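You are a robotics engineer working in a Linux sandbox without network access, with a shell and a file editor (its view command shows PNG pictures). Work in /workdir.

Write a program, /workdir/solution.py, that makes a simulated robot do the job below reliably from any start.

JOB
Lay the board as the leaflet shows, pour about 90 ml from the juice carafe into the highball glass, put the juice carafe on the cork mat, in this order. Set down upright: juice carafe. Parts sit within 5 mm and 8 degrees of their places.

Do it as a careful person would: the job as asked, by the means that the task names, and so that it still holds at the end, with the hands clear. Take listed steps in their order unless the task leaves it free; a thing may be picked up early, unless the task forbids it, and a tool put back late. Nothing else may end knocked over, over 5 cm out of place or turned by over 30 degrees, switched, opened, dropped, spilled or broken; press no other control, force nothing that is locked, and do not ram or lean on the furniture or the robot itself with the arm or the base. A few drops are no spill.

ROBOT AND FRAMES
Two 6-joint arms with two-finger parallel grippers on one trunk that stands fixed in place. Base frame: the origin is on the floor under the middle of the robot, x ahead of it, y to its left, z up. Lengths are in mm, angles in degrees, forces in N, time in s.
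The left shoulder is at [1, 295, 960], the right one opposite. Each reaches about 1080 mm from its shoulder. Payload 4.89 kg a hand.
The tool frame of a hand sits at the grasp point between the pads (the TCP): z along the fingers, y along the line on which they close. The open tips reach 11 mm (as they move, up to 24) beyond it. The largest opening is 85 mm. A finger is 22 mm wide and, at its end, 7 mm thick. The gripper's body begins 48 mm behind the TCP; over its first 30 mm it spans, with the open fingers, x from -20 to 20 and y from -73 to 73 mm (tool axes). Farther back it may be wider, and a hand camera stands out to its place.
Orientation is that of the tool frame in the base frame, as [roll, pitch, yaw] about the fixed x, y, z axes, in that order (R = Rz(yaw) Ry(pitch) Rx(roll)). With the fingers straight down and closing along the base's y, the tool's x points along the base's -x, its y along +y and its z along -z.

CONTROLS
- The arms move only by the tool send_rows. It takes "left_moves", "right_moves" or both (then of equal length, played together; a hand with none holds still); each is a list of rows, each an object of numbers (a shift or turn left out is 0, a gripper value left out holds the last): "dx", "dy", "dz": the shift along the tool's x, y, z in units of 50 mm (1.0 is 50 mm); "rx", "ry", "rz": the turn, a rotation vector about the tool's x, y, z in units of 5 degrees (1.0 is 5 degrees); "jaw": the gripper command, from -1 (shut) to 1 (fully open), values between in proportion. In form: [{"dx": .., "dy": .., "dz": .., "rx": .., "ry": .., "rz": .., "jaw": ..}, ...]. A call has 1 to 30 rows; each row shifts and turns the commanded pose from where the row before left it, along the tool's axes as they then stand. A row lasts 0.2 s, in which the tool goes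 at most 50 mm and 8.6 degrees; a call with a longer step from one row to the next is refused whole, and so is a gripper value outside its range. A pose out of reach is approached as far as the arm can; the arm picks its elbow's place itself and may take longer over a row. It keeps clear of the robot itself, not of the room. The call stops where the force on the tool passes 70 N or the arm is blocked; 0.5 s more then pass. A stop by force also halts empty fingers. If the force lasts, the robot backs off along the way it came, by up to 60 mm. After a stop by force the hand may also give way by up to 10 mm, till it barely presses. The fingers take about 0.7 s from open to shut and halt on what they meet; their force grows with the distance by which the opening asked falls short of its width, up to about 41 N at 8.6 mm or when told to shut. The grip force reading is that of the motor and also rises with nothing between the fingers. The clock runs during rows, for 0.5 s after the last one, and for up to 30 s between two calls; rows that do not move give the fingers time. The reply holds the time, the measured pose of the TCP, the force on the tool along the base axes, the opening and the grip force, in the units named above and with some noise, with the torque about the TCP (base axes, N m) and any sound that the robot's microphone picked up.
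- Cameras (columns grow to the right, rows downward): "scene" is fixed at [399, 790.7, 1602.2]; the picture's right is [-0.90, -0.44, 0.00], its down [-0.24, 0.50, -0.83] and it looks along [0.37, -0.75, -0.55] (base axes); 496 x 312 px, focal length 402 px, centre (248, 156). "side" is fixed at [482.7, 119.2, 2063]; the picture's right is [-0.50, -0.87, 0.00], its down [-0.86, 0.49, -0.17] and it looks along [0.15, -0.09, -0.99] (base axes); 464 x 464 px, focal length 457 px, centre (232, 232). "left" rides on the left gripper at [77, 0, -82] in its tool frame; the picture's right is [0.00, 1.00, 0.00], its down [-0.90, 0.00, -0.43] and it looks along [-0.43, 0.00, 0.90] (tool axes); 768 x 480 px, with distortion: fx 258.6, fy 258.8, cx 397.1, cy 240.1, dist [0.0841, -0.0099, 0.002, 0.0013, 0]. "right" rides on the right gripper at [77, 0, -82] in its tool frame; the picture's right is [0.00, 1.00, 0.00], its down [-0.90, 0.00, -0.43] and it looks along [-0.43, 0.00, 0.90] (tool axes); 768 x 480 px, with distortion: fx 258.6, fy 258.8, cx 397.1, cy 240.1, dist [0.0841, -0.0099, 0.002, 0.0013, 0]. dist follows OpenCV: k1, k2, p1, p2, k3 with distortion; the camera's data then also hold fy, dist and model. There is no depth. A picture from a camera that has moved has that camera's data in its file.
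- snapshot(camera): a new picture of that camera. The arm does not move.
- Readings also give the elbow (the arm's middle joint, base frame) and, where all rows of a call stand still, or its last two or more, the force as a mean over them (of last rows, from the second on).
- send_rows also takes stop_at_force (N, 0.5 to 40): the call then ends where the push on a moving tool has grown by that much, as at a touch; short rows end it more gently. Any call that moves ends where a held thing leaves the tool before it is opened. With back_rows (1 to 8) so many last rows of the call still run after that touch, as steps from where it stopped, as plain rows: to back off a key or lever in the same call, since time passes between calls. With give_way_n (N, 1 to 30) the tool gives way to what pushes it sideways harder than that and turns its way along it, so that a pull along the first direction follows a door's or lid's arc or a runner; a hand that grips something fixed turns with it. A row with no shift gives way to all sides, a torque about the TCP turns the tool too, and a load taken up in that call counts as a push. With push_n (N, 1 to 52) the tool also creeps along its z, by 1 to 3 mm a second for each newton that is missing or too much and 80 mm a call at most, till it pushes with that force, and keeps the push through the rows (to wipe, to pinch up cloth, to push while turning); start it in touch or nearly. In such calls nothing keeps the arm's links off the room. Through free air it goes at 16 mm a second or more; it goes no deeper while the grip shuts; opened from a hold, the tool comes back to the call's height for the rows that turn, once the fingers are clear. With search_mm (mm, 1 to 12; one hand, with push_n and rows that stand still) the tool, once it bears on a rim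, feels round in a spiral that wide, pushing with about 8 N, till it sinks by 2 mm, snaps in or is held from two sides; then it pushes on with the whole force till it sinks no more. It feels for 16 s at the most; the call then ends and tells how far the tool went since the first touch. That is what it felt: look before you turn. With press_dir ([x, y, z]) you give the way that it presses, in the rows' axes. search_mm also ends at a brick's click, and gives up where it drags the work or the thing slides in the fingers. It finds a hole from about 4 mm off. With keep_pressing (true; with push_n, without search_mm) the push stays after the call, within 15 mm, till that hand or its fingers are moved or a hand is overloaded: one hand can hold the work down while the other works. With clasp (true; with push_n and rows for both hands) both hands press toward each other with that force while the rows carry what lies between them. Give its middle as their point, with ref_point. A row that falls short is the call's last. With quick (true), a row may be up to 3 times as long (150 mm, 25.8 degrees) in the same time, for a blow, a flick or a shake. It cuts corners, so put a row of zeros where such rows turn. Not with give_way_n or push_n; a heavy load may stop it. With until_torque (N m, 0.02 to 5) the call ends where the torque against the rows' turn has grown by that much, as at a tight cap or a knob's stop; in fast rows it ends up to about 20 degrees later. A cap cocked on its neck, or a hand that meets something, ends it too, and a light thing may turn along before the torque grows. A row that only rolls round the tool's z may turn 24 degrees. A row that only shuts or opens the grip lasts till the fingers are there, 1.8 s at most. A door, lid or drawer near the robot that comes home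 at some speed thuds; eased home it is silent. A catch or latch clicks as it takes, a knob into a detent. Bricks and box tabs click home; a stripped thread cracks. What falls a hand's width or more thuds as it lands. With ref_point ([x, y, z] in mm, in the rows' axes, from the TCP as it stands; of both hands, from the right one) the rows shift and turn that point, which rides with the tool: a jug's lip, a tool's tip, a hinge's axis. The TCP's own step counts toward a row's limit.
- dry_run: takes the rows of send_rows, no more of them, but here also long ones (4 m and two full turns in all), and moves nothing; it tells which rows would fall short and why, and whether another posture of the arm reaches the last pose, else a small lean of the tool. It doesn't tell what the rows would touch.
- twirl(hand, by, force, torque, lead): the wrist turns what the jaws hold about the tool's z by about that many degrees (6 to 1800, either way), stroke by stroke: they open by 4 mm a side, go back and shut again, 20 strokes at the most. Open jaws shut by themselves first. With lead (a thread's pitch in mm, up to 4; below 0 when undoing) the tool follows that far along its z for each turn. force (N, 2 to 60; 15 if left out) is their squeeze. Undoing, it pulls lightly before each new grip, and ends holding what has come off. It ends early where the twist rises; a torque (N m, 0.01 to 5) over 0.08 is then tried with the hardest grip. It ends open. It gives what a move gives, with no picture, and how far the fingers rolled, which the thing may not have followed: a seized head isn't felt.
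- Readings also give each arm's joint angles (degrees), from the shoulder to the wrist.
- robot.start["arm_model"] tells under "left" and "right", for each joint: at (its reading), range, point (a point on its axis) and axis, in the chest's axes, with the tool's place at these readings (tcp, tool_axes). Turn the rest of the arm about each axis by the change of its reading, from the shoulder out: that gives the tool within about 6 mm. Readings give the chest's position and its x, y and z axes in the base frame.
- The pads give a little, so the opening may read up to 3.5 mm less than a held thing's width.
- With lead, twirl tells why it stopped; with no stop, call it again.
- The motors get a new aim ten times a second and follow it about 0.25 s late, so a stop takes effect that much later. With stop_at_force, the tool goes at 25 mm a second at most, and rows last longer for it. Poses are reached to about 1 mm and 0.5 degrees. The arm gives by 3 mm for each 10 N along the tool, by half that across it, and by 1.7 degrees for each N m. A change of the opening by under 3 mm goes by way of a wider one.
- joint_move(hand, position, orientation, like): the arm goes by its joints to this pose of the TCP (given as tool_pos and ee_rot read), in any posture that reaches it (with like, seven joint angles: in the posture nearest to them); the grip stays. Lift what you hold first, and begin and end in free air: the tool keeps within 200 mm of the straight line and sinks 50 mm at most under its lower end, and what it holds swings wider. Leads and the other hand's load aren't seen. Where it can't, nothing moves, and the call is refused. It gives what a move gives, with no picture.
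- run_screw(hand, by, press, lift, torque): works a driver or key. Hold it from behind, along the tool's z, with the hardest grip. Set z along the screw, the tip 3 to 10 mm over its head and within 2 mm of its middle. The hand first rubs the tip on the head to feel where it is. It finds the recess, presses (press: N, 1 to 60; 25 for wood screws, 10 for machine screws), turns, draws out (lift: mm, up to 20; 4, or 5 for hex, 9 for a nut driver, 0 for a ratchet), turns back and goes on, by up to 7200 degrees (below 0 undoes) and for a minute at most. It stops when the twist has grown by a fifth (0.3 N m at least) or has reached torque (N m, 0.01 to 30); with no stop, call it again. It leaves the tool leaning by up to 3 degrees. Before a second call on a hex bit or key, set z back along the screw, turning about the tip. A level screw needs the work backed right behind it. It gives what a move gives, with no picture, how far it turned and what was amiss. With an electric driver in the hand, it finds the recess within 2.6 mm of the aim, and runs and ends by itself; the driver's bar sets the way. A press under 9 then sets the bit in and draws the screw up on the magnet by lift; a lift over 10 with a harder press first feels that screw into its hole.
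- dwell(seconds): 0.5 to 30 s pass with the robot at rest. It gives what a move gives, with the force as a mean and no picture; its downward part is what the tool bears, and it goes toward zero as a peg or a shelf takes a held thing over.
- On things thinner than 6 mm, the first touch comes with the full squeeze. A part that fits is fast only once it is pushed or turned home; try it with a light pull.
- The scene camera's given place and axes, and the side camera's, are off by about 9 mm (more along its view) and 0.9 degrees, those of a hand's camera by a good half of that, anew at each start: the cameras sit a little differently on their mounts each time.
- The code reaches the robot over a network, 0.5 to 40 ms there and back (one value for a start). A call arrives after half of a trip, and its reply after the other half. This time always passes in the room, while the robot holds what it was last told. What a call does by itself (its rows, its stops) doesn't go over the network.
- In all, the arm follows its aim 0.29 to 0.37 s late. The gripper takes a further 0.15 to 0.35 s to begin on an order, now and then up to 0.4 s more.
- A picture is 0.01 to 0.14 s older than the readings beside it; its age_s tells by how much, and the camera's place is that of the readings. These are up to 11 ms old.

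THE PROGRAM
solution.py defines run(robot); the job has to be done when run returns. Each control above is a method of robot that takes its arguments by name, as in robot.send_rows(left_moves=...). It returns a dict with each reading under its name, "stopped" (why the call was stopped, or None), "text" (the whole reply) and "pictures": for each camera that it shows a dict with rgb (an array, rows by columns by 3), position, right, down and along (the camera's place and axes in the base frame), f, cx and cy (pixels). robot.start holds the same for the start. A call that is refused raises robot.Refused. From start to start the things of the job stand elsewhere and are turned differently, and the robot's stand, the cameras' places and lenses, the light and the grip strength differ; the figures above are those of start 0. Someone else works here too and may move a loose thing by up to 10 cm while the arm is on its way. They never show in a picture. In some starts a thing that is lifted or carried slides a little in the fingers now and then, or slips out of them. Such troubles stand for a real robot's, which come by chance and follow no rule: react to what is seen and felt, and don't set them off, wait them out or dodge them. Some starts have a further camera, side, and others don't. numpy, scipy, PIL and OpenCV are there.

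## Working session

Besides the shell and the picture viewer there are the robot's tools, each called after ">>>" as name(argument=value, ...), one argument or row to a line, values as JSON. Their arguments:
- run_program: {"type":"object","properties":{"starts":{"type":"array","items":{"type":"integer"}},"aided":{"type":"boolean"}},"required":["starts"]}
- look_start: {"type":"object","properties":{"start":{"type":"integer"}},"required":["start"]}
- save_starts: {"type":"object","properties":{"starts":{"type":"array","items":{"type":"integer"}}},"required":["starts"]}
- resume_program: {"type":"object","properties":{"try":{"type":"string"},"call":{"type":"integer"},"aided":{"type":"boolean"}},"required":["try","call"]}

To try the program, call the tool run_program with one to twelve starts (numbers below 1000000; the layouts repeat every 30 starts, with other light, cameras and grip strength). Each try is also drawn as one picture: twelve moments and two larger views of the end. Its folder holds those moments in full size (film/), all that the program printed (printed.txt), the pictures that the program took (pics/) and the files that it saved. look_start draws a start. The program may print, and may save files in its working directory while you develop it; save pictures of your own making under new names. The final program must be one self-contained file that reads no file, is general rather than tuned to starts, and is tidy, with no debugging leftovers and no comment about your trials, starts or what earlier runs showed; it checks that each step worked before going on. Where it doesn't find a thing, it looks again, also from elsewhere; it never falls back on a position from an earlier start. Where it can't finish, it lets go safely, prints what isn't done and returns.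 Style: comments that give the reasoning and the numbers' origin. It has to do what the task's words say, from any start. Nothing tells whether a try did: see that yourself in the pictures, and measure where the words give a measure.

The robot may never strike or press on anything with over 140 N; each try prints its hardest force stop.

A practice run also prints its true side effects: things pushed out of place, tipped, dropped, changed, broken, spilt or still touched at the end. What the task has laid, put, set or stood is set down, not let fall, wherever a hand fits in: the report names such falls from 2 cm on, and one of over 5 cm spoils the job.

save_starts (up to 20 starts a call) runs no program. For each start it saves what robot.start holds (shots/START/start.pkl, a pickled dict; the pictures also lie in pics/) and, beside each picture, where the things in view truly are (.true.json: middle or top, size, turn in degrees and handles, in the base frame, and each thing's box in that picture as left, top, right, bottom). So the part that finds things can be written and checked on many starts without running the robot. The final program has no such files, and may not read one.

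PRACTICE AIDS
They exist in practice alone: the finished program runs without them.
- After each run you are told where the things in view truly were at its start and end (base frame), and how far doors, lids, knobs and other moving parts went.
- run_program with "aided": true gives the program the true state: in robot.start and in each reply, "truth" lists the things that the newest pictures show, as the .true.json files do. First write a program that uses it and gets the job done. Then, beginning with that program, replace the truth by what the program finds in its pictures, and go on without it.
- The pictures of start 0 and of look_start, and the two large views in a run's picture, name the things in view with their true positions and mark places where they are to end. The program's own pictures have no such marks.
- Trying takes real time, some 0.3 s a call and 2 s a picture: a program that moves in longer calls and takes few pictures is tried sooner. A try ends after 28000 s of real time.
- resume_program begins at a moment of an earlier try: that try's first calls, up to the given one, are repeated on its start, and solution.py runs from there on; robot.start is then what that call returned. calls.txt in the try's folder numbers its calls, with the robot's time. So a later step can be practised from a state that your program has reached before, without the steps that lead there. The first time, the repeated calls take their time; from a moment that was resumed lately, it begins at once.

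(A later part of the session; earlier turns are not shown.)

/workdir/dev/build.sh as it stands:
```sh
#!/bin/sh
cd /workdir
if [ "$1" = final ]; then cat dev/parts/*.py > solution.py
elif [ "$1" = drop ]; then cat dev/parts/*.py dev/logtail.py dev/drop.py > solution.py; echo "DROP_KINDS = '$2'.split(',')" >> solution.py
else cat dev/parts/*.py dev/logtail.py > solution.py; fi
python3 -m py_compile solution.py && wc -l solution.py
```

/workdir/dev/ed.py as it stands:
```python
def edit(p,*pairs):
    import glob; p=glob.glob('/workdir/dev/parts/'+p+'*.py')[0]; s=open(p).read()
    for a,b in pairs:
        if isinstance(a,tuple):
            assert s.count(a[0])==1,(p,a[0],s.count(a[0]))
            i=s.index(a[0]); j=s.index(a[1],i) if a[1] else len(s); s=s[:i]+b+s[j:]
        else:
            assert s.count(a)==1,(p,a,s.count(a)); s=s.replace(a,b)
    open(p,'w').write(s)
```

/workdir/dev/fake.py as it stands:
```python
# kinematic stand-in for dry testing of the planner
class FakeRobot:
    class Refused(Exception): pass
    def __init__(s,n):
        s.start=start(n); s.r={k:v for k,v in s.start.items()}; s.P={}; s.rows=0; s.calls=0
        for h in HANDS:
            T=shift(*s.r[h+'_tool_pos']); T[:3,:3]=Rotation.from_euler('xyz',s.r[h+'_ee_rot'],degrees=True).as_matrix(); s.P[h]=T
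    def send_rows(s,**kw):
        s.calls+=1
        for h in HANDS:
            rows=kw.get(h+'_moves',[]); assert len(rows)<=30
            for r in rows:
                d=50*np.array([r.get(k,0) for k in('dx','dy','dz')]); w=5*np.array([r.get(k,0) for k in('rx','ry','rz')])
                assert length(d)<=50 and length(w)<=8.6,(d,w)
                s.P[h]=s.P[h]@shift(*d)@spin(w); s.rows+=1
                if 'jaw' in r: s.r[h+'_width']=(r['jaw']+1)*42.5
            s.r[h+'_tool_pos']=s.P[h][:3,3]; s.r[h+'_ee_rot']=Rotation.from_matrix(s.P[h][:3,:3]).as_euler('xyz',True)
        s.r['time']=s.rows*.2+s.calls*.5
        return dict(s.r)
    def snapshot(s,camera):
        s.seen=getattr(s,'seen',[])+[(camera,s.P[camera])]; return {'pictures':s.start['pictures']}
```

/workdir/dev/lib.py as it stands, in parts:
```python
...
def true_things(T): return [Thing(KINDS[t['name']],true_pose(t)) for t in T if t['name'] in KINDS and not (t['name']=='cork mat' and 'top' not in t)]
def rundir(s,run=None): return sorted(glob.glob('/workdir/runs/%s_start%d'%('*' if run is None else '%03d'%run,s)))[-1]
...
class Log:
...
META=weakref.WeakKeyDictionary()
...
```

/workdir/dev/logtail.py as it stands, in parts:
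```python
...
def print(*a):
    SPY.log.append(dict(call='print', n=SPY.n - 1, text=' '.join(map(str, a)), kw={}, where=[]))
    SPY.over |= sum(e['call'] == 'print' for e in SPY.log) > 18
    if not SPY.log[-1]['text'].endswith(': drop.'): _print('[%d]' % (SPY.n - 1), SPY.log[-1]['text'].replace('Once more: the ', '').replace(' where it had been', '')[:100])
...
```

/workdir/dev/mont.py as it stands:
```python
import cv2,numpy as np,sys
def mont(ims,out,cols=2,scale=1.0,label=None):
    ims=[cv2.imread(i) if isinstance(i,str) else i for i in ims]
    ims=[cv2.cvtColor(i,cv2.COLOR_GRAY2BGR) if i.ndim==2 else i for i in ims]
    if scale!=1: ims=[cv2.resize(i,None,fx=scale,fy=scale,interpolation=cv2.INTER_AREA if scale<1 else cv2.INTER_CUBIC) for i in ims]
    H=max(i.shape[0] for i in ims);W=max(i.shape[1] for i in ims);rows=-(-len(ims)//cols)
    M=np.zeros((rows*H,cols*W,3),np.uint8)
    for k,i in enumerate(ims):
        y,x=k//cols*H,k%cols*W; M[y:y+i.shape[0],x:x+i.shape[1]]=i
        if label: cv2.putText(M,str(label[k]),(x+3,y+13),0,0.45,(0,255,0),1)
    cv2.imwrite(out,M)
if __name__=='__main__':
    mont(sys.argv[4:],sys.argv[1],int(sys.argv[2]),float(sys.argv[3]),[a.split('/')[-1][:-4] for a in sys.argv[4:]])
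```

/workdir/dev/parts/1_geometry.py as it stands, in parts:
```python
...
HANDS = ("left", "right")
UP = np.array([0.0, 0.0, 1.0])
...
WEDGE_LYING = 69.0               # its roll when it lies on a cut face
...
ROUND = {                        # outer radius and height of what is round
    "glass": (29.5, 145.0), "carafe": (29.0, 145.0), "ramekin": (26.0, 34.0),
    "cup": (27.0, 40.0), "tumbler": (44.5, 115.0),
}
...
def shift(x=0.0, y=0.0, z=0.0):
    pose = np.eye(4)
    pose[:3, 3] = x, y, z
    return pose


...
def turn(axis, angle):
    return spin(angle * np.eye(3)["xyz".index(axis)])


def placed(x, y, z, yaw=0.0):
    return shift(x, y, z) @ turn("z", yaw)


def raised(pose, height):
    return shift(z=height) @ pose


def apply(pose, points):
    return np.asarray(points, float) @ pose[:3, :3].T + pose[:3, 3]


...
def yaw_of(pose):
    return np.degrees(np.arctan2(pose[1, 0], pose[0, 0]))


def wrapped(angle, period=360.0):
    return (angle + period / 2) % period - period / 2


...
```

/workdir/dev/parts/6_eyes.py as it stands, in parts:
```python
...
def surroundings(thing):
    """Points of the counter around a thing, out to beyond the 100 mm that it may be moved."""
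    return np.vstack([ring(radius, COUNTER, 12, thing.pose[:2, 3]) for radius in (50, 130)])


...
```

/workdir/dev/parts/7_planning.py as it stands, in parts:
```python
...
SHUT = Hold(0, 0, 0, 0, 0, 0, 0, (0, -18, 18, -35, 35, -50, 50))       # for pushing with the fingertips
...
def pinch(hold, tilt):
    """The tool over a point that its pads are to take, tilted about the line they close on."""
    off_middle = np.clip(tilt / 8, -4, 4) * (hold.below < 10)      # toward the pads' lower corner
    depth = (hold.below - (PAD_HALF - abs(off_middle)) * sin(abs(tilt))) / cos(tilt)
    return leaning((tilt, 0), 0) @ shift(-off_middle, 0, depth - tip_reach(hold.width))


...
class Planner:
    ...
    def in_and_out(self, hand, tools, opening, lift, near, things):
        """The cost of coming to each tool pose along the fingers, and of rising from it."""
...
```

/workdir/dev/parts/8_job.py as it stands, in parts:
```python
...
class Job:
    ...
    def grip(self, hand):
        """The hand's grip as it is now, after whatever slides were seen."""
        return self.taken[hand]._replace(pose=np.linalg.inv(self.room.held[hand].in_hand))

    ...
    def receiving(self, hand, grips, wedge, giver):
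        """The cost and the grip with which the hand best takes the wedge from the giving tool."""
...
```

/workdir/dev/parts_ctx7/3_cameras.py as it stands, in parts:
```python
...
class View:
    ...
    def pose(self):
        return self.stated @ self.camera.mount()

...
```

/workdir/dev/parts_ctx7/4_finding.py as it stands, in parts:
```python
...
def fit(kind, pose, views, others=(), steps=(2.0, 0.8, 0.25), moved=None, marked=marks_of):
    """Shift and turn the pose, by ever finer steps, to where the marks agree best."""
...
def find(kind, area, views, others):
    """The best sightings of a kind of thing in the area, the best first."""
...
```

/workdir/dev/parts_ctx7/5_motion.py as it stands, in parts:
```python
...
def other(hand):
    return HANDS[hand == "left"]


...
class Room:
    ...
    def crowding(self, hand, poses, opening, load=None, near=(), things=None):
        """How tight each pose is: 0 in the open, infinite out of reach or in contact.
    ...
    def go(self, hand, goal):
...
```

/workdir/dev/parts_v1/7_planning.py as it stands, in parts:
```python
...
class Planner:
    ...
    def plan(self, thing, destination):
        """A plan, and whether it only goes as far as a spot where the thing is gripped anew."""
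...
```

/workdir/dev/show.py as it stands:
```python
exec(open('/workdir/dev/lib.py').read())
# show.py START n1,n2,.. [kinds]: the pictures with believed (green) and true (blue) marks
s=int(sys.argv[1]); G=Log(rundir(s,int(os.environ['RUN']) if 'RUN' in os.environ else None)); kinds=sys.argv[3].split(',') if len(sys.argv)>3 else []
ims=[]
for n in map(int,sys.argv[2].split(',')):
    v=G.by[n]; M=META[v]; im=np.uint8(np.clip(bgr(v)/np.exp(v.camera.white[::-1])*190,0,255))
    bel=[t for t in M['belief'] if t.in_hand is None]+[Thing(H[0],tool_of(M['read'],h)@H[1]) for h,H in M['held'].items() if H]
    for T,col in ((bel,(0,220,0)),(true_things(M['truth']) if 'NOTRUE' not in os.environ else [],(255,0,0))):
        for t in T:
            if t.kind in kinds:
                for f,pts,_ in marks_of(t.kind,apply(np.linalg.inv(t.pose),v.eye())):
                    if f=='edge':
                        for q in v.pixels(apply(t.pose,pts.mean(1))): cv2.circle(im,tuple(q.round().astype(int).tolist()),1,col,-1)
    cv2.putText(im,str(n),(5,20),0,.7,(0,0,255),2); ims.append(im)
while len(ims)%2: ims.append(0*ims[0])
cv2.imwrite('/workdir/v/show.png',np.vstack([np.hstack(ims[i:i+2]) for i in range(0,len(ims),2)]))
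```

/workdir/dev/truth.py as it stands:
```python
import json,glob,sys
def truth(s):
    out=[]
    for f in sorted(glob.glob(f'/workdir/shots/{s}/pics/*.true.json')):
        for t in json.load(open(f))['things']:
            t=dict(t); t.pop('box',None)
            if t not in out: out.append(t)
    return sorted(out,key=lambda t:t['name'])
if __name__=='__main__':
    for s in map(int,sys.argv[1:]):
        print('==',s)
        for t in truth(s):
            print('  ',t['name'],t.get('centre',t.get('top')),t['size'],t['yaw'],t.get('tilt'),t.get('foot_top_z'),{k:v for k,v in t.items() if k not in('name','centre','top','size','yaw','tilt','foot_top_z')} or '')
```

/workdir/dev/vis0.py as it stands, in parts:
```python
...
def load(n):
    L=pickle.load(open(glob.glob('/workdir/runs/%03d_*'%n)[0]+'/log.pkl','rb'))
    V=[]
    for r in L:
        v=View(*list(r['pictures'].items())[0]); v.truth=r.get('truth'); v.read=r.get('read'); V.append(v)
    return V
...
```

>>> run_program(
  starts=[315,317,319,320],
  aided=true,
)

```text
start 315: the program ran to its end; ended at 538 s after 276 calls; force stops 0; side effects: dr juice is still touched; picture: runs/025_start315/film.png
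truly, at the start (base frame, mm): serving board middle [723.0, -119.0, 956.0], turned -55.0 degrees; highball glass middle [544.0, -356.0, 1017.0], turned 164.0 degrees; large ice cube middle [590.0, 245.0, 959.0], turned 113.0 degrees; large ice cube middle [652.0, 112.0, 959.0], turned 157.0 degrees; large ice cube middle [720.0, 104.0, 959.0], turned -152.0 degrees; large ice cube middle [614.0, 177.0, 959.0], turned -109.0 degrees; notched orange wedge middle [795.0, 61.0, 983.0], turned -85.0 degrees; almond ramekin middle [526.0, -138.0, 962.0], turned -139.0 degrees; copper straw middle [890.0, -38.0, 965.0], turned -103.0 degrees; juice carafe middle [946.0, -322.0, 1018.0], turned -175.0 degrees; cork mat top [720.0, -360.0, 950.0], turned -90.0 degrees; rocks glass middle [510.0, 10.0, 1002.0], turned -79.0 degrees
truly, at the end (base frame, mm): serving board middle [723.0, -119.0, 956.0], turned -55.0 degrees; highball glass middle [711.0, -69.0, 1032.0], turned 109.0 degrees; large ice cube middle [713.0, -70.0, 986.0], turned 60.0 degrees; large ice cube middle [712.0, -70.0, 1042.0], turned 122.0 degrees; large ice cube middle [711.0, -69.0, 1070.0], turned -150.0 degrees; large ice cube middle [707.0, -74.0, 1014.0], turned -150.0 degrees; notched orange wedge middle [696.0, -46.0, 1103.0], turned 124.0 degrees; almond ramekin middle [771.0, -161.0, 977.0], turned -143.0 degrees; copper straw middle [685.0, -148.0, 964.0], turned -55.0 degrees; juice carafe middle [946.0, -322.0, 1018.0], turned -175.0 degrees; cork mat top [720.0, -360.0, 950.0], turned -90.0 degrees; cork mat middle [720.0, -360.0, 948.0], turned -90.0 degrees; straw rest middle [890.0, -38.0, 955.0], turned -103.0 degrees; drink leaflet middle [1039.0, -17.0, 1078.0], turned -92.0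 degrees; garnish cup middle [793.0, 86.0, 965.0], turned -85.0 degrees
[66] glass did not show.
[80] DROP cube
[183] glass did not show.
[225] DROP straw
real 754 cpu 151 sim 538 calls 275

start 317: the program ran to its end; ended at 658 s after 326 calls; force stops 0; side effects: none; picture: runs/025_start317/film.png
truly, at the start (base frame, mm): serving board middle [770.0, -6.0, 956.0], turned -97.0 degrees; highball glass middle [523.0, -218.0, 1017.0], turned 3.0 degrees; large ice cube middle [768.0, 183.0, 959.0], turned 168.0 degrees; large ice cube middle [515.0, 3.0, 959.0], turned -141.0 degrees; large ice cube middle [644.0, 146.0, 959.0], turned -56.0 degrees; large ice cube middle [550.0, 198.0, 959.0], turned 9.0 degrees; notched orange wedge middle [872.0, 213.0, 983.0], turned -89.0 degrees; almond ramekin middle [638.0, 13.0, 962.0], turned 89.0 degrees; copper straw middle [899.0, -7.0, 965.0], turned -92.0 degrees; juice carafe middle [603.0, -129.0, 1018.0], turned 81.0 degrees; cork mat top [720.0, -260.0, 950.0], turned -90.0 degrees; rocks glass middle [510.0, 110.0, 1002.0], turned -79.0 degrees
truly, at the end (base frame, mm): serving board middle [770.0, -6.0, 956.0], turned -97.0 degrees; highball glass middle [794.0, 40.0, 1032.0], turned 10.0 degrees; large ice cube middle [795.0, 41.0, 1070.0], turned 135.0 degrees; large ice cube middle [794.0, 38.0, 986.0], turned 179.0 degrees; large ice cube middle [788.0, 42.0, 1042.0], turned -19.0 degrees; large ice cube middle [791.0, 40.0, 1014.0], turned 60.0 degrees; notched orange wedge middle [799.0, 67.0, 1103.0], turned -99.0 degrees; almond ramekin middle [635.0, -12.0, 962.0], turned 83.0 degrees; copper straw middle [899.0, -7.0, 965.0], turned -92.0 degrees; juice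 carafe middle [603.0, -129.0, 1018.0], turned 81.0 degrees; cork mat top [720.0, -260.0, 950.0], turned -90.0 degrees
[68] glass did not show.
[82] DROP cube
[191] DROP ramekin
[323] Giving up: the ramekin was not found.
[324] Not done: the ramekin into its recess; the straw into the groove; 90 ml of juice into the glass; the
real 813 cpu 163 sim 658 calls 325

start 319: the program ran to its end; ended at 639 s after 315 calls; force stops 0; side effects: dr juice is still touched; picture: runs/025_start319/film.png
truly, at the start (base frame, mm): serving board middle [732.0, 58.0, 956.0], turned -93.0 degrees; highball glass middle [615.0, -257.0, 1017.0], turned -79.0 degrees; large ice cube middle [721.0, 262.0, 959.0], turned -94.0 degrees; large ice cube middle [861.0, 310.0, 963.0], turned 179.0 degrees; large ice cube middle [704.0, 385.0, 959.0], turned 107.0 degrees; large ice cube middle [650.0, 233.0, 959.0], turned 47.0 degrees; notched orange wedge middle [893.0, 172.0, 951.0], turned 48.0 degrees; almond ramekin middle [530.0, -111.0, 962.0], turned -63.0 degrees; copper straw middle [880.0, 35.0, 965.0], turned -92.0 degrees; juice carafe middle [822.0, -121.0, 1018.0], turned -151.0 degrees; cork mat top [720.0, -260.0, 950.0], turned -90.0 degrees; rocks glass middle [510.0, 110.0, 1002.0], turned -79.0 degrees
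truly, at the end (base frame, mm): serving board middle [732.0, 58.0, 956.0], turned -93.0 degrees; highball glass middle [750.0, 106.0, 1032.0], turned -22.0 degrees; large ice cube middle [753.0, 105.0, 1014.0], turned -78.0 degrees; large ice cube middle [752.0, 106.0, 1070.0], turned 177.0 degrees; large ice cube middle [752.0, 105.0, 1042.0], turned 101.0 degrees; large ice cube middle [750.0, 107.0, 986.0], turned 41.0 degrees; notched orange wedge middle [752.0, 133.0, 1103.0], turned 86.0 degrees; almond ramekin middle [745.0, -6.0, 977.0], turned -89.0 degrees; copper straw middle [686.0, 61.0, 964.0], turned 87.0 degrees; juice carafe middle [822.0, -121.0, 1018.0], turned -151.0 degrees; cork mat top [720.0, -260.0, 950.0], turned -90.0 degrees; straw rest middle [880.0, 35.0, 955.0], turned -93.0 degrees; cork mat middle [720.0, -260.0, 948.0], turned -90.0 degrees; drink leaflet middle [1052.0, 35.0, 1078.0], turned -90.0 degrees; garnish cup middle [855.0, 203.0, 965.0], turned -94.0 degrees; rocks glass middle [510.0, 110.0, 1002.0], turned -79.0 degrees
[71] DROP cube
[194] ramekin did not show.
[204] DROP ramekin
[247] DROP straw
[272] straw did not show.
real 833 cpu 155 sim 638 calls 313

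start 320: the program ran to its end; ended at 642 s after 314 calls; force stops 0; side effects: none; picture: runs/025_start320/film.png
truly, at the start (base frame, mm): serving board middle [722.0, 35.0, 956.0], turned 15.0 degrees; highball glass middle [487.0, -307.0, 1017.0], turned -52.0 degrees; large ice cube middle [590.0, 218.0, 959.0], turned 4.0 degrees; large ice cube middle [666.0, 185.0, 959.0], turned -63.0 degrees; large ice cube middle [745.0, 177.0, 959.0], turned 145.0 degrees; large ice cube middle [910.0, 304.0, 959.0], turned -117.0 degrees; notched orange wedge middle [827.0, 190.0, 983.0], turned -97.0 degrees; almond ramekin middle [630.0, -122.0, 962.0], turned 150.0 degrees; copper straw middle [889.0, -9.0, 965.0], turned -94.0 degrees; juice carafe middle [533.0, -160.0, 1018.0], turned 114.0 degrees; cork mat top [720.0, -260.0, 950.0], turned -90.0 degrees; rocks glass middle [510.0, 110.0, 1002.0], turned -79.0 degrees
truly, at the end (base frame, mm): serving board middle [722.0, 35.0, 956.0], turned 15.0 degrees; highball glass middle [669.0, 38.0, 1032.0], turned -67.0 degrees; large ice cube middle [665.0, 37.0, 986.0], turned -30.0 degrees; large ice cube middle [674.0, 38.0, 1014.0], turned -90.0 degrees; large ice cube middle [669.0, 35.0, 1042.0], turned 120.0 degrees; large ice cube middle [668.0, 39.0, 1070.0], turned -180.0 degrees; notched orange wedge middle [642.0, 31.0, 1103.0], turned -165.0 degrees; almond ramekin middle [782.0, 62.0, 988.0], turned 83.0 degrees; copper straw middle [889.0, -9.0, 965.0], turned -94.0 degrees; juice carafe middle [533.0, -160.0, 1018.0], turned 114.0 degrees; cork mat top [720.0, -260.0, 950.0], turned -90.0 degrees
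[71] DROP cube
[180] DROP ramekin
[311] Giving up: the ramekin was not found.
[312] Not done: the ramekin into its recess; the straw into the groove; 90 ml of juice into the glass; the
real 810 cpu 161 sim 642 calls 313
```

```bash
cd /workdir; python3 dev/trace.py 317 186 206 ramekin | grep -v "/rest" | cut -c1-170; python3 dev/trace.py 320 178 196 ramekin | grep -v "/rest" | cut -c1-170; python3 dev/trace.py 315 60 68 glass | cut -c1-170;  python3 dev/trace.py 315 150 183 glass | grep -v "/rest"| cut -c1-170
```

```text
186 advance/fetch/pick/move R2 t383 [ 638.4 13.4 1034.2] l0 y135 w70.6 g0 F[-0.5 -0.6 -0.4]
187 advance/fetch/pick/take/feel R21 t388 [637.8 12.2 973.8] l0 y135 w70.6 g0 F[0.1 0.6 0.4]
188 advance/fetch/pick/take/jaws R1 t390 [637.8 12.2 974.1] l0 y135 w50.9 g40 F[-0.6 -0.6 2.6]
190 advance/fetch/pick/move R8 t392 [ 637.6 12. 1015. ] l0 y135 w50.9 g40 F[ 0.3 0.8 -0.7]
191 advance/put/carry_over/go/move R18 t398 [ 716.2 -32.4 1070. ] l0 y122 w44.3 g0 F[ 0.3 -0.5 0.1] STOP drop
   >> Once more: the right arm stopped on its way: drop.
192 rest L4 t399 [ 358.6 463.2 1275.5] l0 y0 w32.3 g0 F[-0.4 -0.1 0.2]
193 catch_up/let_go/jaws R1 t400 [ 716.2 -32.4 1070. ] l0 y122 w62.4 g0 F[-0.4 -0.1 -1.2]
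194 catch_up/let_go/move R1 t401 [ 716.2 -32.4 1070. ] l0 y122 w62.4 g0 F[-0.2 -1.2 -0.7]
195 p/search/review/look_round/go/move R7 t403 [ 724.4 -45.9 1187.9] l0 y120 w62.4 g0 F[-0.1 0.4 -0.5]
197 h_up/search/review/look_round/snap SNAP ramekin[635. -12. 945.] y83
198 p/search/review/look_round/go/move R8 t406 [ 536.2 13.8 1132.1] l0 y90 w62.4 g0 F[ 0.8 0.8 -0.1]
200 h_up/search/review/look_round/snap SNAP ramekin[635. -12. 945.] y83
201 p/search/review/look_round/go/move R9 t410 [ 665.7 -118.1 1164.8] l25 y60 w62.4 g0 F[-0.4 0.7 0.8]
203 h_up/search/review/look_round/snap SNAP ramekin[635. -12. 945.] y83
204 catch_up/survey/sweep/park/go/move R14 t415 [ 360.1 -459.6 1271.2] l0 y-0 w62.4 g0 F[0.6 0.1 0.4]
205 catch_up/survey/sweep/jaws L1 t416 [ 358.6 463.2 1275.5] l0 y0 w84.6 g0 F[ 0.3 -0.5 -0.1]
206 catch_up/survey/sweep/go/move L14 t420 [ 648.8 157.5 1244.5] l12 y0 w84.6 g0 F[-0.1 -0.1 0.3]
178 advance/fetch/pick/move L8 t373 [ 630.7 -122. 1014.1] l0 y-105 w51.0 g24 F[-0.6 -0.6 -1.6]
179 advance/put/carry_over/go/move L27 t381 [ 677.2 115.1 1114.4] l0 y-135 w51.0 g24 F[-0.2 -0.3 -0.6]
180 advance/put/carry_over/go/move L8 t385 [ 776.4 66.8 1028.1] l0 y-135 w43.9 g0 F[ 0.6 0.1 -0.6] STOP drop
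   >> Once more: the left arm stopped on its way: drop.
181 rest L4 t386 [ 776.4 66.8 1028.1] l0 y-135 w43.9 g0 F[ 0.2 -0.4 -0.1]
182 catch_up/let_go/jaws L1 t388 [ 776.4 66.8 1028.1] l0 y-135 w61.9 g0 F[-0.4 0.3 -0.2]
183 catch_up/let_go/move L1 t388 [ 776.4 66.8 1028.1] l0 y-135 w61.9 g0 F[ 0.5 -0.1 -0.5]
184 p/search/review/look_round/go/move L11 t391 [ 778.5 84.4 1214.1] l25 y-90 w61.9 g0 F[-0.1 0.5 0.2]
186 h_up/search/review/look_round/snap SNAP ramekin[782. 62. 950.] y83
187 p/search/review/look_round/go/move L16 t396 [ 758.1 67.6 1215.2] l25 y0 w61.9 g0 F[-0.6 -0.2 -0.3]
189 h_up/search/review/look_round/snap SNAP ramekin[782. 62. 950.] y83
190 p/search/review/look_round/go/move L9 t400 [ 754.3 -110.9 1140.6] l25 y0 w61.9 g0 F[-0.4 -0.3 -0.6]
192 h_up/search/review/look_round/snap SNAP ramekin[782. 62. 950.] y83
193 catch_up/survey/sweep/jaws L1 t403 [ 754.5 -110.5 1140.7] l25 y0 w85.1 g0 F[-0.8 0.2 -0.2]
194 catch_up/survey/sweep/go/move L10 t406 [ 702.9 110.9 1245. ] l12 y-0 w85.1 g0 F[0.2 0.1 0.1]
196 catch_up/survey/sweep/snap SNAP ramekin[782. 62. 950.] y83
60 firm/search/review/look_round/snap SNAP glass[711. -69. 960.] y109
61 m/search/review/look_round/go/move R12 t129 [ 691.9 -78.3 1339.7] l25 y30 w76.5 g0 F[-0.4 0.5 -0.2]
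62 search/review/look_round/snap/rest R1 t130 [ 691.9 -78.2 1339.7] l25 y30 w76.5 g0 F[0.4 0.1 0.2]
63 firm/search/review/look_round/snap SNAP glass[711. -69. 960.] y109
64 m/search/review/look_round/go/move R12 t133 [ 707.6 -168.2 1289.2] l25 y90 w76.5 g0 F[0.3 0.3 0. ]
65 search/review/look_round/snap/rest R1 t134 [ 707.4 -168. 1289.2] l25 y90 w76.5 g0 F[ 0.6 0. -0.4]
66 firm/search/review/look_round/snap SNAP glass[711. -69. 960.] y109
   >> Once more: the glass did not show where it had been.
67 rest L4 t136 [ 359.7 463. 1276.8] l0 y-0 w85.2 g0 F[-0.5 0.6 0.2]
68 advance/fetch/pick/jaws R1 t138 [ 707.4 -168.1 1289.3] l25 y90 w48.8 g0 F[-0.4 0.3 -0.4]
150 advance/put/lower/check_load/snap SNAP glass[711. -69. 960.] y109
151 advance/put/let_go/jaws L1 t300 [ 709.8 -66.7 1132.6] l10 y120 w33.2 g0 F[0.5 0.4 0.5]
152 advance/put/let_go/move L8 t302 [ 704.8 -55.2 1200.8] l10 y120 w33.2 g0 F[-0.7 -0.3 -0.5]
154 advance/put/snap SNAP glass[711. -69. 960.] y109
155 _up/feel_for_ice/poke/park/go/move L19 t308 [ 360. 461.2 1276.7] l0 y0 w33.2 g0 F[-0.7 -0.4 -0.6]
156 catch_up/feel_for_ice/poke/jaws R1 t309 [ 358.3 -461.3 1273.9] l0 y-0 w0.1 g14 F[-0.4 -0.7 -0.5]
157 catch_up/feel_for_ice/poke/go/move R15 t313 [ 710.7 -69. 1170.2] l0 y-0 w0.1 g14 F[ 0.2 -0.3 0. ]
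158 p/feel_for_ice/poke/<genexpr>/feel R24 t318 [ 712.2 -68.8 1107.5] l0 y-0 w0.1 g15 F[0.5 0. 1.8] STOP stopped in row 24 (right hand): the force on the tool changed by 
159 catch_up/feel_for_ice/poke/move R8 t320 [ 711. -69.3 1177. ] l0 y-0 w0.1 g14 F[-0.3 -0.8 0. ]
160 advance/fetch/pick/jaws R1 t322 [ 711.1 -69.3 1176.9] l0 y-0 w38.2 g0 F[ 0. -0.2 0.7]
161 advance/fetch/pick/go/move R22 t328 [ 797.5 41.1 1080.7] l15 y-84 w38.2 g0 F[0.3 0.3 0.1]
163 advance/fetch/pick/snap SNAP glass[711. -69. 960.] y109
164 advance/fetch/pick/move R2 t334 [ 796.5 43.7 1072.6] l15 y-85 w38.2 g0 F[-1. -0.6 -0.1]
165 advance/fetch/pick/take/feel R21 t339 [ 795.1 58.9 1014. ] l15 y-84 w38.2 g0 F[-0.6 -0.2 0.2]
166 advance/fetch/pick/take/jaws R1 t341 [ 795.1 58.9 1014.2] l15 y-84 w21.9 g11 F[-0.4 0.2 0.7]
168 advance/fetch/pick/move R8 t344 [ 794.9 58.9 1053.1] l15 y-84 w21.9 g11 F[ 0.1 0. -0.8]
169 advance/put/carry_over/go/move R22 t349 [ 696.9 -47.4 1172.5] l15 y-56 w21.9 g11 F[ 0.1 -0.6 1.1]
171 nce/put/carry_over/check_load/snap SNAP glass[711. -69. 960.] y109
172 m/search/review/look_round/go/move R13 t354 [ 538.3 -168.9 1241.7] l15 y-86 w21.9 g11 F[ 0.9 -0.4 -0.7]
174 firm/search/review/look_round/snap SNAP glass[711. -69. 960.] y109
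175 m/search/review/look_round/go/move R13 t358 [ 742.5 -264.7 1242.5] l15 y-145 w21.9 g11 F[-0.6 -0.1 -0.4]
177 firm/search/review/look_round/snap SNAP glass[711. -69. 960.] y109
178 m/search/review/look_round/go/move R7 t361 [ 634.7 -290.4 1243.3] l15 y-145 w21.9 g11 F[ 0.2 0.3 -0.3]
179 m/search/review/look_round/go/move R26 t367 [ 582.8 -130.9 1242.2] l15 y20 w21.9 g11 F[-1. -0.4 0.2]
180 m/search/review/look_round/go/move R26 t372 [ 531. 27.8 1242.4] l15 y-176 w21.9 g11 F[-0.5 0. 0.6]
181 m/search/review/look_round/go/move R7 t374 [ 610.3 103.1 1240.6] l15 y-176 w21.9 g11 F[ 0.4 0.3 -1. ]
183 firm/search/review/look_round/snap SNAP glass[711. -69. 960.] y109
   >> Once more: the glass did not show where it had been.
```

```bash
cd /workdir; NOTRUE=1 python3 dev/show.py 317 200,203; cp v/show.png v/a.png; NOTRUE=1 python3 dev/show.py 320 186,192; python3 -c "
import cv2,numpy as np
cv2.imwrite('v/show.png',np.vstack([cv2.imread('v/a.png')[:300],cv2.imread('v/show.png')[:300]]))"
cat > /tmp/a.py <<'E'
exec(open('/workdir/dev/lib.py').read())
for s,ns in ((317,(197,200,203)),(320,(186,189,192))):
    G=Log(rundir(s)); V=[G.by[n] for n in ns]; B=META[V[0]]['belief']; T=[t for t in true_things(META[V[0]]['truth']) if t.kind=='ramekin'][0]
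    print([t for t in META[V[0]]['truth'] if 'ramekin' in t['name']])
    print(fit('ramekin',T.pose,V,B)[:2],[(round(x.score,2),x.pose[:3,3]) for x in find('ramekin',surroundings(T),V,B)[:3]])
E
python3 /tmp/a.py
```

```text
[{'name': 'almond ramekin', 'centre': [635.0, -12.0, 962.0], 'size': [52.0, 52.0, 34.0], 'yaw': 83.0, 'tilt': 180, 'foot_top_z': [945.0, 979.0]}]
(np.float64(0.31087270633715586), np.float64(1.0)) [(np.float64(0.32), array([636.55, -12.95, 945.  ])), (np.float64(0.31), array([636. , -13.8, 945. ])), (np.float64(0.24), array([546.55, -63.5 , 945.  ]))]
[{'name': 'almond ramekin', 'centre': [782.0, 62.0, 988.0], 'size': [52.0, 52.0, 34.0], 'yaw': 83.0, 'tilt': 75, 'foot_top_z': [950.0, 1026.0]}]
(np.float64(0.16854568109162982), np.float64(1.0)) [(np.float64(0.19), array([796.45, -46.4 , 945.  ])), (np.float64(0.19), array([796.45, -46.45, 945.  ])), (np.float64(0.18), array([875.  , 131.55, 945.  ]))]
```

View /workdir/v/show.png

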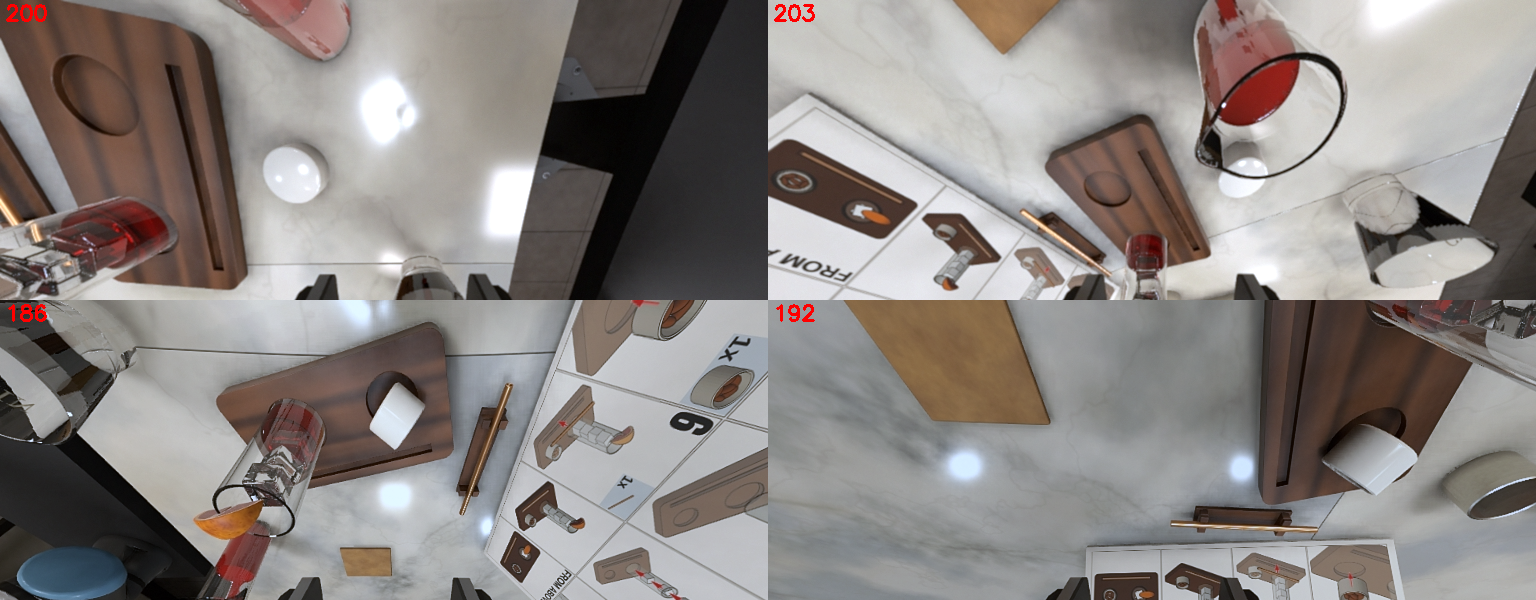

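```bash
cd /workdir; cat > /tmp/a.py <<'E'
import glob,pickle,os
n=0
for d in sorted(glob.glob('/workdir/runs/*_start*')):
    if not os.path.exists(d+'/log.pkl'): 
        t=open(d+'/printed.txt').read() if os.path.exists(d+'/printed.txt') else ''
        if 'left' in t and ('fingers' in t or 'tool' in t): print(d,t[:300])
        continue
    try: L=pickle.load(open(d+'/log.pkl','rb'))
    except Exception as e: continue
    if not isinstance(L,list) or not isinstance(L[0],dict): continue
    n+=1; held=None
    for i,e in enumerate(L):
        s=e.get('stopped') or ''
        if s and s!='drop' and 'force' not in s or 'left the fingers' in e.get('text',''):
            h=([k[:-6] for k in e.get('kw',{}) if k.endswith('moves')] or ['left'])[0]
            prev=[x for x in L[:i] if h+'_width' in x][-1]
            print(d[-14:],e['n'],(s or e['text'])[:110],e['where'][-6:-2],'w',prev[h+'_width'],'z',e.get(h+'_tool_pos'))
print(n)
E
python3 /tmp/a.py
```

```text
ns/013_start63 412 stopped in row 10 (right hand): the held thing left the tool; the commanded pose is now the measured one ['step', 'put', 'go', 'move'] w 51.0 z [771.1, -121.4, 1027.0]
ns/015_start61 244 stopped in row 8 (right hand): the held thing left the tool; the commanded pose is now the measured one ['advance', 'fetch', 'pick', 'move'] w 51.3 z [589.3, -397.9, 1013.8]
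ns/016_start78 186 stopped in row 23 (left hand): the held thing left the tool; the commanded pose is now the measured one ['put', 'carry_over', 'go', 'move'] w 22.1 z [685.1, 167.6, 1114.3]
ns/016_start83 172 stopped in row 1 (left hand): the held thing left the tool; the commanded pose is now the measured one ['fetch', 'relay', 'pick', 'take'] w 68.2 z [730.5, 215.9, 965.6]
s/017_start106 14 stopped in row 13 (left hand): the arm was blocked (upper arm on something outside); the commanded pose is now ['survey', 'sweep', 'go', 'move'] w 85.1 z [458.6, 737.5, 1211.0]
s/017_start106 28 stopped in row 13 (left hand): the arm was blocked (upper arm on something outside); the commanded pose is now ['survey', 'sweep', 'go', 'move'] w 85.1 z [458.4, 735.6, 1210.8]
s/017_start106 42 stopped in row 13 (left hand): the arm was blocked (upper arm on something outside); the commanded pose is now ['survey', 'sweep', 'go', 'move'] w 85.1 z [455.4, 730.7, 1211.2]
s/017_start106 56 stopped in row 13 (left hand): the arm was blocked (upper arm on something outside); the commanded pose is now ['survey', 'sweep', 'go', 'move'] w 85.1 z [456.7, 734.2, 1211.5]
s/017_start106 70 stopped in row 13 (left hand): the arm was blocked (upper arm on something outside); the commanded pose is now ['survey', 'sweep', 'go', 'move'] w 85.1 z [460.7, 739.7, 1212.5]
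s/017_start106 84 stopped in row 13 (left hand): the arm was blocked (upper arm on something outside); the commanded pose is now ['survey', 'sweep', 'go', 'move'] w 85.1 z [459.2, 737.8, 1213.7]
s/017_start106 98 stopped in row 13 (left hand): the arm was blocked (upper arm on something outside); the commanded pose is now ['survey', 'sweep', 'go', 'move'] w 85.1 z [455.5, 731.3, 1208.7]
s/017_start106 112 stopped in row 13 (left hand): the arm was blocked (upper arm on something outside); the commanded pose is now ['survey', 'sweep', 'go', 'move'] w 85.1 z [458.6, 739.2, 1211.9]
s/017_start106 126 stopped in row 13 (left hand): the arm was blocked (upper arm on something outside); the commanded pose is now ['survey', 'sweep', 'go', 'move'] w 85.1 z [458.8, 739.3, 1212.0]
s/017_start106 140 stopped in row 13 (left hand): the arm was blocked (upper arm on something outside); the commanded pose is now ['survey', 'sweep', 'go', 'move'] w 85.1 z [462.6, 751.3, 1212.4]
s/017_start106 154 stopped in row 13 (left hand): the arm was blocked (upper arm on something outside); the commanded pose is now ['survey', 'sweep', 'go', 'move'] w 85.1 z [461.8, 742.7, 1210.8]
s/018_start124 179 stopped in row 1 (left hand): the held thing left the tool; the commanded pose is now the measured one ['work', 'advance', 'hand_over', 'take'] w 38.1 z [499.2, -74.9, 1166.9]
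s/018_start143 177 stopped in row 1 (left hand): the held thing left the tool; the commanded pose is now the measured one ['advance', 'fetch', 'pick', 'take'] w 67.8 z [517.1, -62.9, 965.4]
/workdir/runs/019_start212 Once more: the left arm stopped on its way: stopped in row 10 (left hand): the held thing left the tool; the commanded pose is now the measured one.
Once more: the left arm stopped on its way: it fell short.
Once more: the wedge did not show where it had been.
Poured 87 ml.
All steps are done.

s/021_start246 160 stopped in row 4 (left hand): the held thing left the tool; the commanded pose is now the measured one ['advance', 'fetch', 'pick', 'move'] w 52.3 z [884.7, 179.5, 969.8]
s/021_start259 158 stopped in row 6 (left hand): the held thing left the tool; the commanded pose is now the measured one ['hand_over', 'carry_over', 'go', 'move'] w 55.2 z [845.8, 193.5, 1061.9]
s/021_start263 170 stopped in row 14 (left hand): the held thing left the tool; the commanded pose is now the measured one ['hand_over', 'carry_over', 'go', 'move'] w 53.9 z [562.1, 42.3, 1105.0]
s/021_start263 203 stopped in row 9 (left hand): the held thing left the tool; the commanded pose is now the measured one ['set_aside', 'carry_over', 'go', 'move'] w 53.1 z [537.7, 80.9, 1143.8]
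s/022_start270 150 the held thing left the tool ['put', 'carry_over', 'go', 'move'] w 22.1 z [786.0, -56.1, 1162.9]
s/022_start271 157 the held thing left the tool ['put', 'carry_over', 'go', 'move'] w 21.6 z [682.8, 202.3, 1173.2]
s/022_start271 203 stopped in row 1 (right hand): the held thing left the tool; the commanded pose is now the measured one ['advance', 'fetch', 'pick', 'take'] w 68.6 z [698.2, 203.9, 989.5]
s/022_start271 205 stopped in row 9 (right hand): the held thing left the tool; the commanded pose is now the measured one ['advance', 'fetch', 'pick', 'move'] w 52.9 z [697.1, 204.5, 1034.2]
/workdir/runs/022_start272 [77] Once more: the glass did not show where it had been.
[170] DROP wedge [ 646.   15. 1087.]
[170] Once more: the left arm stopped on its way: the held thing left the tool.

s/022_start273 176 the held thing left the tool ['put', 'carry_over', 'go', 'move'] w 21.6 z [770.2, 103.9, 1097.6]
/workdir/runs/022_start274 [121] Once more: the glass did not show where it had been.
[163] DROP wedge [ 788.  135. 1037.]
[163] Once more: the left arm stopped on its way: the held thing left the tool.
[237] Once more: the ramekin did not show where it had been.

/workdir/runs/022_start275 [148] DROP wedge [ 834.  136. 1173.]
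[148] Once more: the left arm stopped on its way: the held thing left the tool.
[169] Once more: no grip takes the wedge to its place.
[179] Once more: no grip takes the wedge to its place.
[189] Once more: no grip takes the wedge to its place.
[199] Once more: n
s/022_start276 171 the held thing left the tool ['hand_over', 'carry_over', 'go', 'move'] w 55.5 z [816.1, 153.7, 1042.1]
/workdir/runs/022_start277 [86] Once more: the glass did not show where it had been.
[178] DROP wedge [ 791. -111. 1173.]
[178] Once more: the left arm stopped on its way: the held thing left the tool.
[200] Once more: no grip takes the wedge to its place.
[210] Once more: no grip takes the wedge to its place.
[221] Once more
s/022_start278 148 the held thing left the tool ['put', 'carry_over', 'go', 'move'] w 21.5 z [762.4, -48.3, 1173.3]
s/022_start289 149 the held thing left the tool ['hand_over', 'carry_over', 'go', 'move'] w 55.6 z [771.3, 208.0, 1145.3]
s/022_start293 152 the held thing left the tool ['hand_over', 'carry_over', 'go', 'move'] w 54.8 z [721.7, 209.7, 1024.7]
s/022_start297 173 the held thing left the tool ['hand_over', 'carry_over', 'go', 'move'] w 55.2 z [580.3, 40.8, 1145.8]
108
```

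```bash
cd /workdir; dev/build.sh final; awk 'length>110{n++} length>115{m++} length>120{k++} END{print n,m,k}' solution.py; awk 'length>110{print FILENAME": "FNR": "length}' dev/parts/*.py | wc -l; python3 - <<'E'
import ast,re,collections
src=open('/workdir/solution.py').read(); t=ast.parse(src)
names=[]
for n in ast.walk(t):
    if isinstance(n,(ast.FunctionDef,ast.ClassDef)): names.append(n.name)
    if isinstance(n,ast.Name) and isinstance(n.ctx,ast.Store): names.append(n.id)
    if isinstance(n,ast.Attribute) and isinstance(n.ctx,ast.Store): names.append(n.attr)
    if isinstance(n,ast.alias): names.append(n.asname or n.name)
for n in sorted(set(names)):
    if len(re.findall(r'\b'+n+r'\b',src))<2: print('unused',n)
# unused locals / args
for f in ast.walk(t):
    if isinstance(f,ast.FunctionDef):
        loads={n.id for n in ast.walk(f) if isinstance(n,ast.Name) and isinstance(n.ctx,ast.Load)}
        st={n.id for n in ast.walk(f) if isinstance(n,ast.Name) and isinstance(n.ctx,ast.Store)}|{a.arg for a in f.args.args}
        for n in st-loads-{'_','self'}: print(f.name,n)
E
awk 'length>112{print FILENAME":"FNR": "$0}' dev/parts/*.py | sed 's/dev.parts.//'
```

```text
2192 solution.py
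11 2 
11
unused __dict__
unused run
6_eyes.py:145:         poses = np.array([shift(*middle) @ turn("z", yaw) @ attitude @ shift(*-apply(on_tool, far * np.array(ray)))
7_planning.py:52:                   for askew, y, cost in ((0, 3, 0), (0, 8, 0.6), (-9, 4, 0.7), (9, 4, 0.7), (-18, 5, 3), (18, 5, 3))
7_planning.py:145:             options = [(plan.cost + cost + abs(wrapped(there - yaw)) / 900, goal) for cost, goal, there in known[key]]
7_planning.py:205:         tips = np.array([turn("z", yaw) @ pinch(SHUT, tilt) for yaw in range(0, 360, 45) for tilt in SHUT.tilts])
8_job.py:234:             options = [(cost + self.receiving(other(hand), takers, goal, tool)[0], raised(goal, -grip.hold.lift))
8_job.py:285:         mouths = [placed(*glass.pose[:3, 3] + ROUND["glass"][1] * UP, away + off) for off in range(-110, 111, 10)]
```

```bash
cd /workdir; cat > /tmp/e.py <<'E'
import sys; sys.path.insert(0,'/workdir/dev')
from ed import edit
edit('6',(('        poses = np.array([shift(*middle) @ turn("z", yaw) @ attitude','        poses = poses[room.crowding(hand, poses, self.arms.opening'),
'''        rays = np.array([(0, -0.15, 1), (0, -0.45, 0.9), (-0.6, -0.25, 0.75), (0.6, -0.25, 0.75)])
        ahead = apply(on_tool, np.vstack([(170 + spread) * rays, (250 + spread) * rays]))
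        poses = np.array([placed(*middle, yaw) @ attitude @ shift(*-point)
                          for attitude, yaw, point in product(attitudes, range(0, 360, 30), ahead)])
'''))
edit('7',(('        frames = [(turn("x", WEDGE_LYING) @ turn("z", askew)','    elif name == "wedge":'),
'''        ways = ((0, 3, 0), (0, 8, 0.6), (-9, 4, 0.7), (9, 4, 0.7), (-18, 5, 3), (18, 5, 3))
        frames = [(turn("x", WEDGE_LYING) @ turn("z", askew) @ placed(askew / 16, y, hold.height, yaw), cost)
                  for askew, y, cost in ways for yaw in (90, -90)]
'''),
('''            options = [(plan.cost + cost + abs(wrapped(there - yaw)) / 900, goal) for cost, goal, there in known[key]]
''','''            options = [(plan.cost + cost + abs(wrapped(there - yaw)) / 900, goal)
                       for cost, goal, there in known[key]]
'''),
('''        tips = np.array([turn("z", yaw) @ pinch(SHUT, tilt) for yaw in range(0, 360, 45) for tilt in SHUT.tilts])
''','''        tips = np.array([turn("z", yaw) @ pinch(SHUT, tilt)
                         for yaw, tilt in product(range(0, 360, 45), SHUT.tilts)])
'''),
(('        tools = [placed(*point, yaw) @ pinch(SHUT','    def out_of_the_way'),
'''        tools = [placed(*point, yaw) @ pinch(SHUT, tilt)
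                 for yaw, tilt in product(range(0, 360, 30), (0, -12, 12))]
        costs = {hand: self.in_and_out(hand, tools, 0, 0, [vessel], self.room.things) for hand in HANDS}
        return [(cost, hand, tool) for hand in HANDS for cost, tool in zip(costs[hand], tools) if cost < np.inf]

'''))
edit('8',('''            options = [(cost + self.receiving(other(hand), takers, goal, tool)[0], raised(goal, -grip.hold.lift))
                       for cost, goal, tool in zip(costs, goals, tools)]
            return [option for option in options if option[0] < np.inf]
''','''            costs += [self.receiving(other(hand), takers, goal, tool)[0] for goal, tool in zip(goals, tools)]
            return [(cost, raised(goal, -grip.hold.lift)) for cost, goal in zip(costs, goals) if cost < np.inf]
'''),
('''        mouths = [placed(*glass.pose[:3, 3] + ROUND["glass"][1] * UP, away + off) for off in range(-110, 111, 10)]
''','''        mouths = [mouth_of(glass, away + off) for off in range(-110, 111, 10)]
'''),
('''placed(*glass.pose[:3, 3] + ROUND["glass"][1] * UP, yaw_of(goal))''','mouth_of(glass, yaw_of(goal))'),
('''def pouring(mouth, tilt):
    """The carafe at a tilt; mouth is the middle of the glass's rim, x the way the juice goes.
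''','''def mouth_of(glass, yaw):
    """The frame in the middle of the glass's rim; its x is the way the juice is to go."""
    return placed(*glass.pose[:3, 3] + ROUND["glass"][1] * UP, yaw)


def pouring(mouth, tilt):
    """The carafe's pose at a tilt.
'''))
E
python3 /tmp/e.py; dev/build.sh final; awk 'length>110{print FILENAME":"FNR": "$0}' dev/parts/*.py | sed 's/dev.parts.//'; time BRIEF=1 python3 dev/t_plan.py '[19,24,6,9]' | tail -8
```

```text
2199 solution.py
4_finding.py:330:         rough = best_first(fit(kind, pose, views, others, coarse) for pose in ways_to_lie(kind, guess, others))
7_planning.py:218:                 options += [(cost, hand, *tools) for cost, *tools in zip(costs, starts, ends) if cost < np.inf]
7_planning.py:226:         return [(cost, hand, tool) for hand in HANDS for cost, tool in zip(costs[hand], tools) if cost < np.inf]
8_job.py:240:             return [(cost, raised(goal, -grip.hold.lift)) for cost, goal in zip(costs, goals) if cost < np.inf]
8_job.py:257:         costs = self.planner.in_and_out(hand, tools, opening, 0, (), self.room.besides(self.room.the("wedge")))
6: cup:L0.4>(816,149) t30 
of 4 failed 0
real	1m12.800s
user	2m3.099s
sys	0m0.780s
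```

```bash
cd /workdir; ls runs/019_start212 runs/019_start212/film; ls runs/019_start212/pics | tail -4; cat dev/pics.py; ls dev; cp solution.py dev/final_v1.py
```

```text
runs/019_start212:
calls.txt
film
film.png
pics
printed.txt
solution.py

runs/019_start212/film:
00_0s.png
01_27s.png
02_48s.png
03_101s.png
04_144s.png
05_186s.png
06_224s.png
07_284s.png
08_355s.png
09_450s.png
10_528s.png
11_644s.png
351_right.json
351_right.png
354_right.json
354_right.png
import sys,glob,json,cv2,numpy as np
# pics.py START FROM TO [scale] : pictures of an unaided try, by call number
d=sorted(glob.glob('/workdir/runs/*_start'+sys.argv[1]))[-1]; F=[f for f in sorted(glob.glob(d+'/pics/*.png')) if '/000_' not in f]
C=[int(l.split()[0]) for l in open(d+'/calls.txt') if 'snapshot' in l]; assert len(C)==len(F),(len(C),len(F))
ims=[]; crop=len(sys.argv)>4
for n,f in zip(C,F):
    if int(sys.argv[2])<=n<=int(sys.argv[3]):
        im=cv2.imread(f); im=im[40:400,270:530].copy() if crop else cv2.resize(im,None,fx=.45,fy=.45,interpolation=cv2.INTER_AREA); cv2.putText(im,str(n),(4,18),0,.6,(0,255,0),2); ims.append(im)
k=6 if crop else 4
while len(ims)%k: ims.append(0*ims[0])
cv2.imwrite('/workdir/v/show.png',np.vstack([np.hstack(ims[i:i+k]) for i in range(0,len(ims),k)]))
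base0.py
build.sh
crop.py
drop.py
e1.py
ed.py
fake.py
inhand.py
layouts.pkl
layouts.py
leaf.py
lib.py
logtail.py
m6.pkl
mont.py
parts
parts_ctx5
parts_ctx6
parts_ctx7
parts_upgrip
parts_v1
parts_v2
pics.py
prune.py
show.py
showlog.py
t_block.py
t_car.py
t_carfit.py
t_close.py
t_conf.py
t_cube.py
t_cubefalse.py
t_edge.py
t_fall.py
t_find.py
t_gauge.py
t_hand.py
t_level.py
t_moves.py
t_plan.py
t_prof.py
t_roll.py
t_sees.py
t_side.py
t_survey.py
t_swing.py
t_tips.py
t_track.py
t_up.py
t_wedge.py
t_why.py
trace.py
truth.py
vis0.py
```

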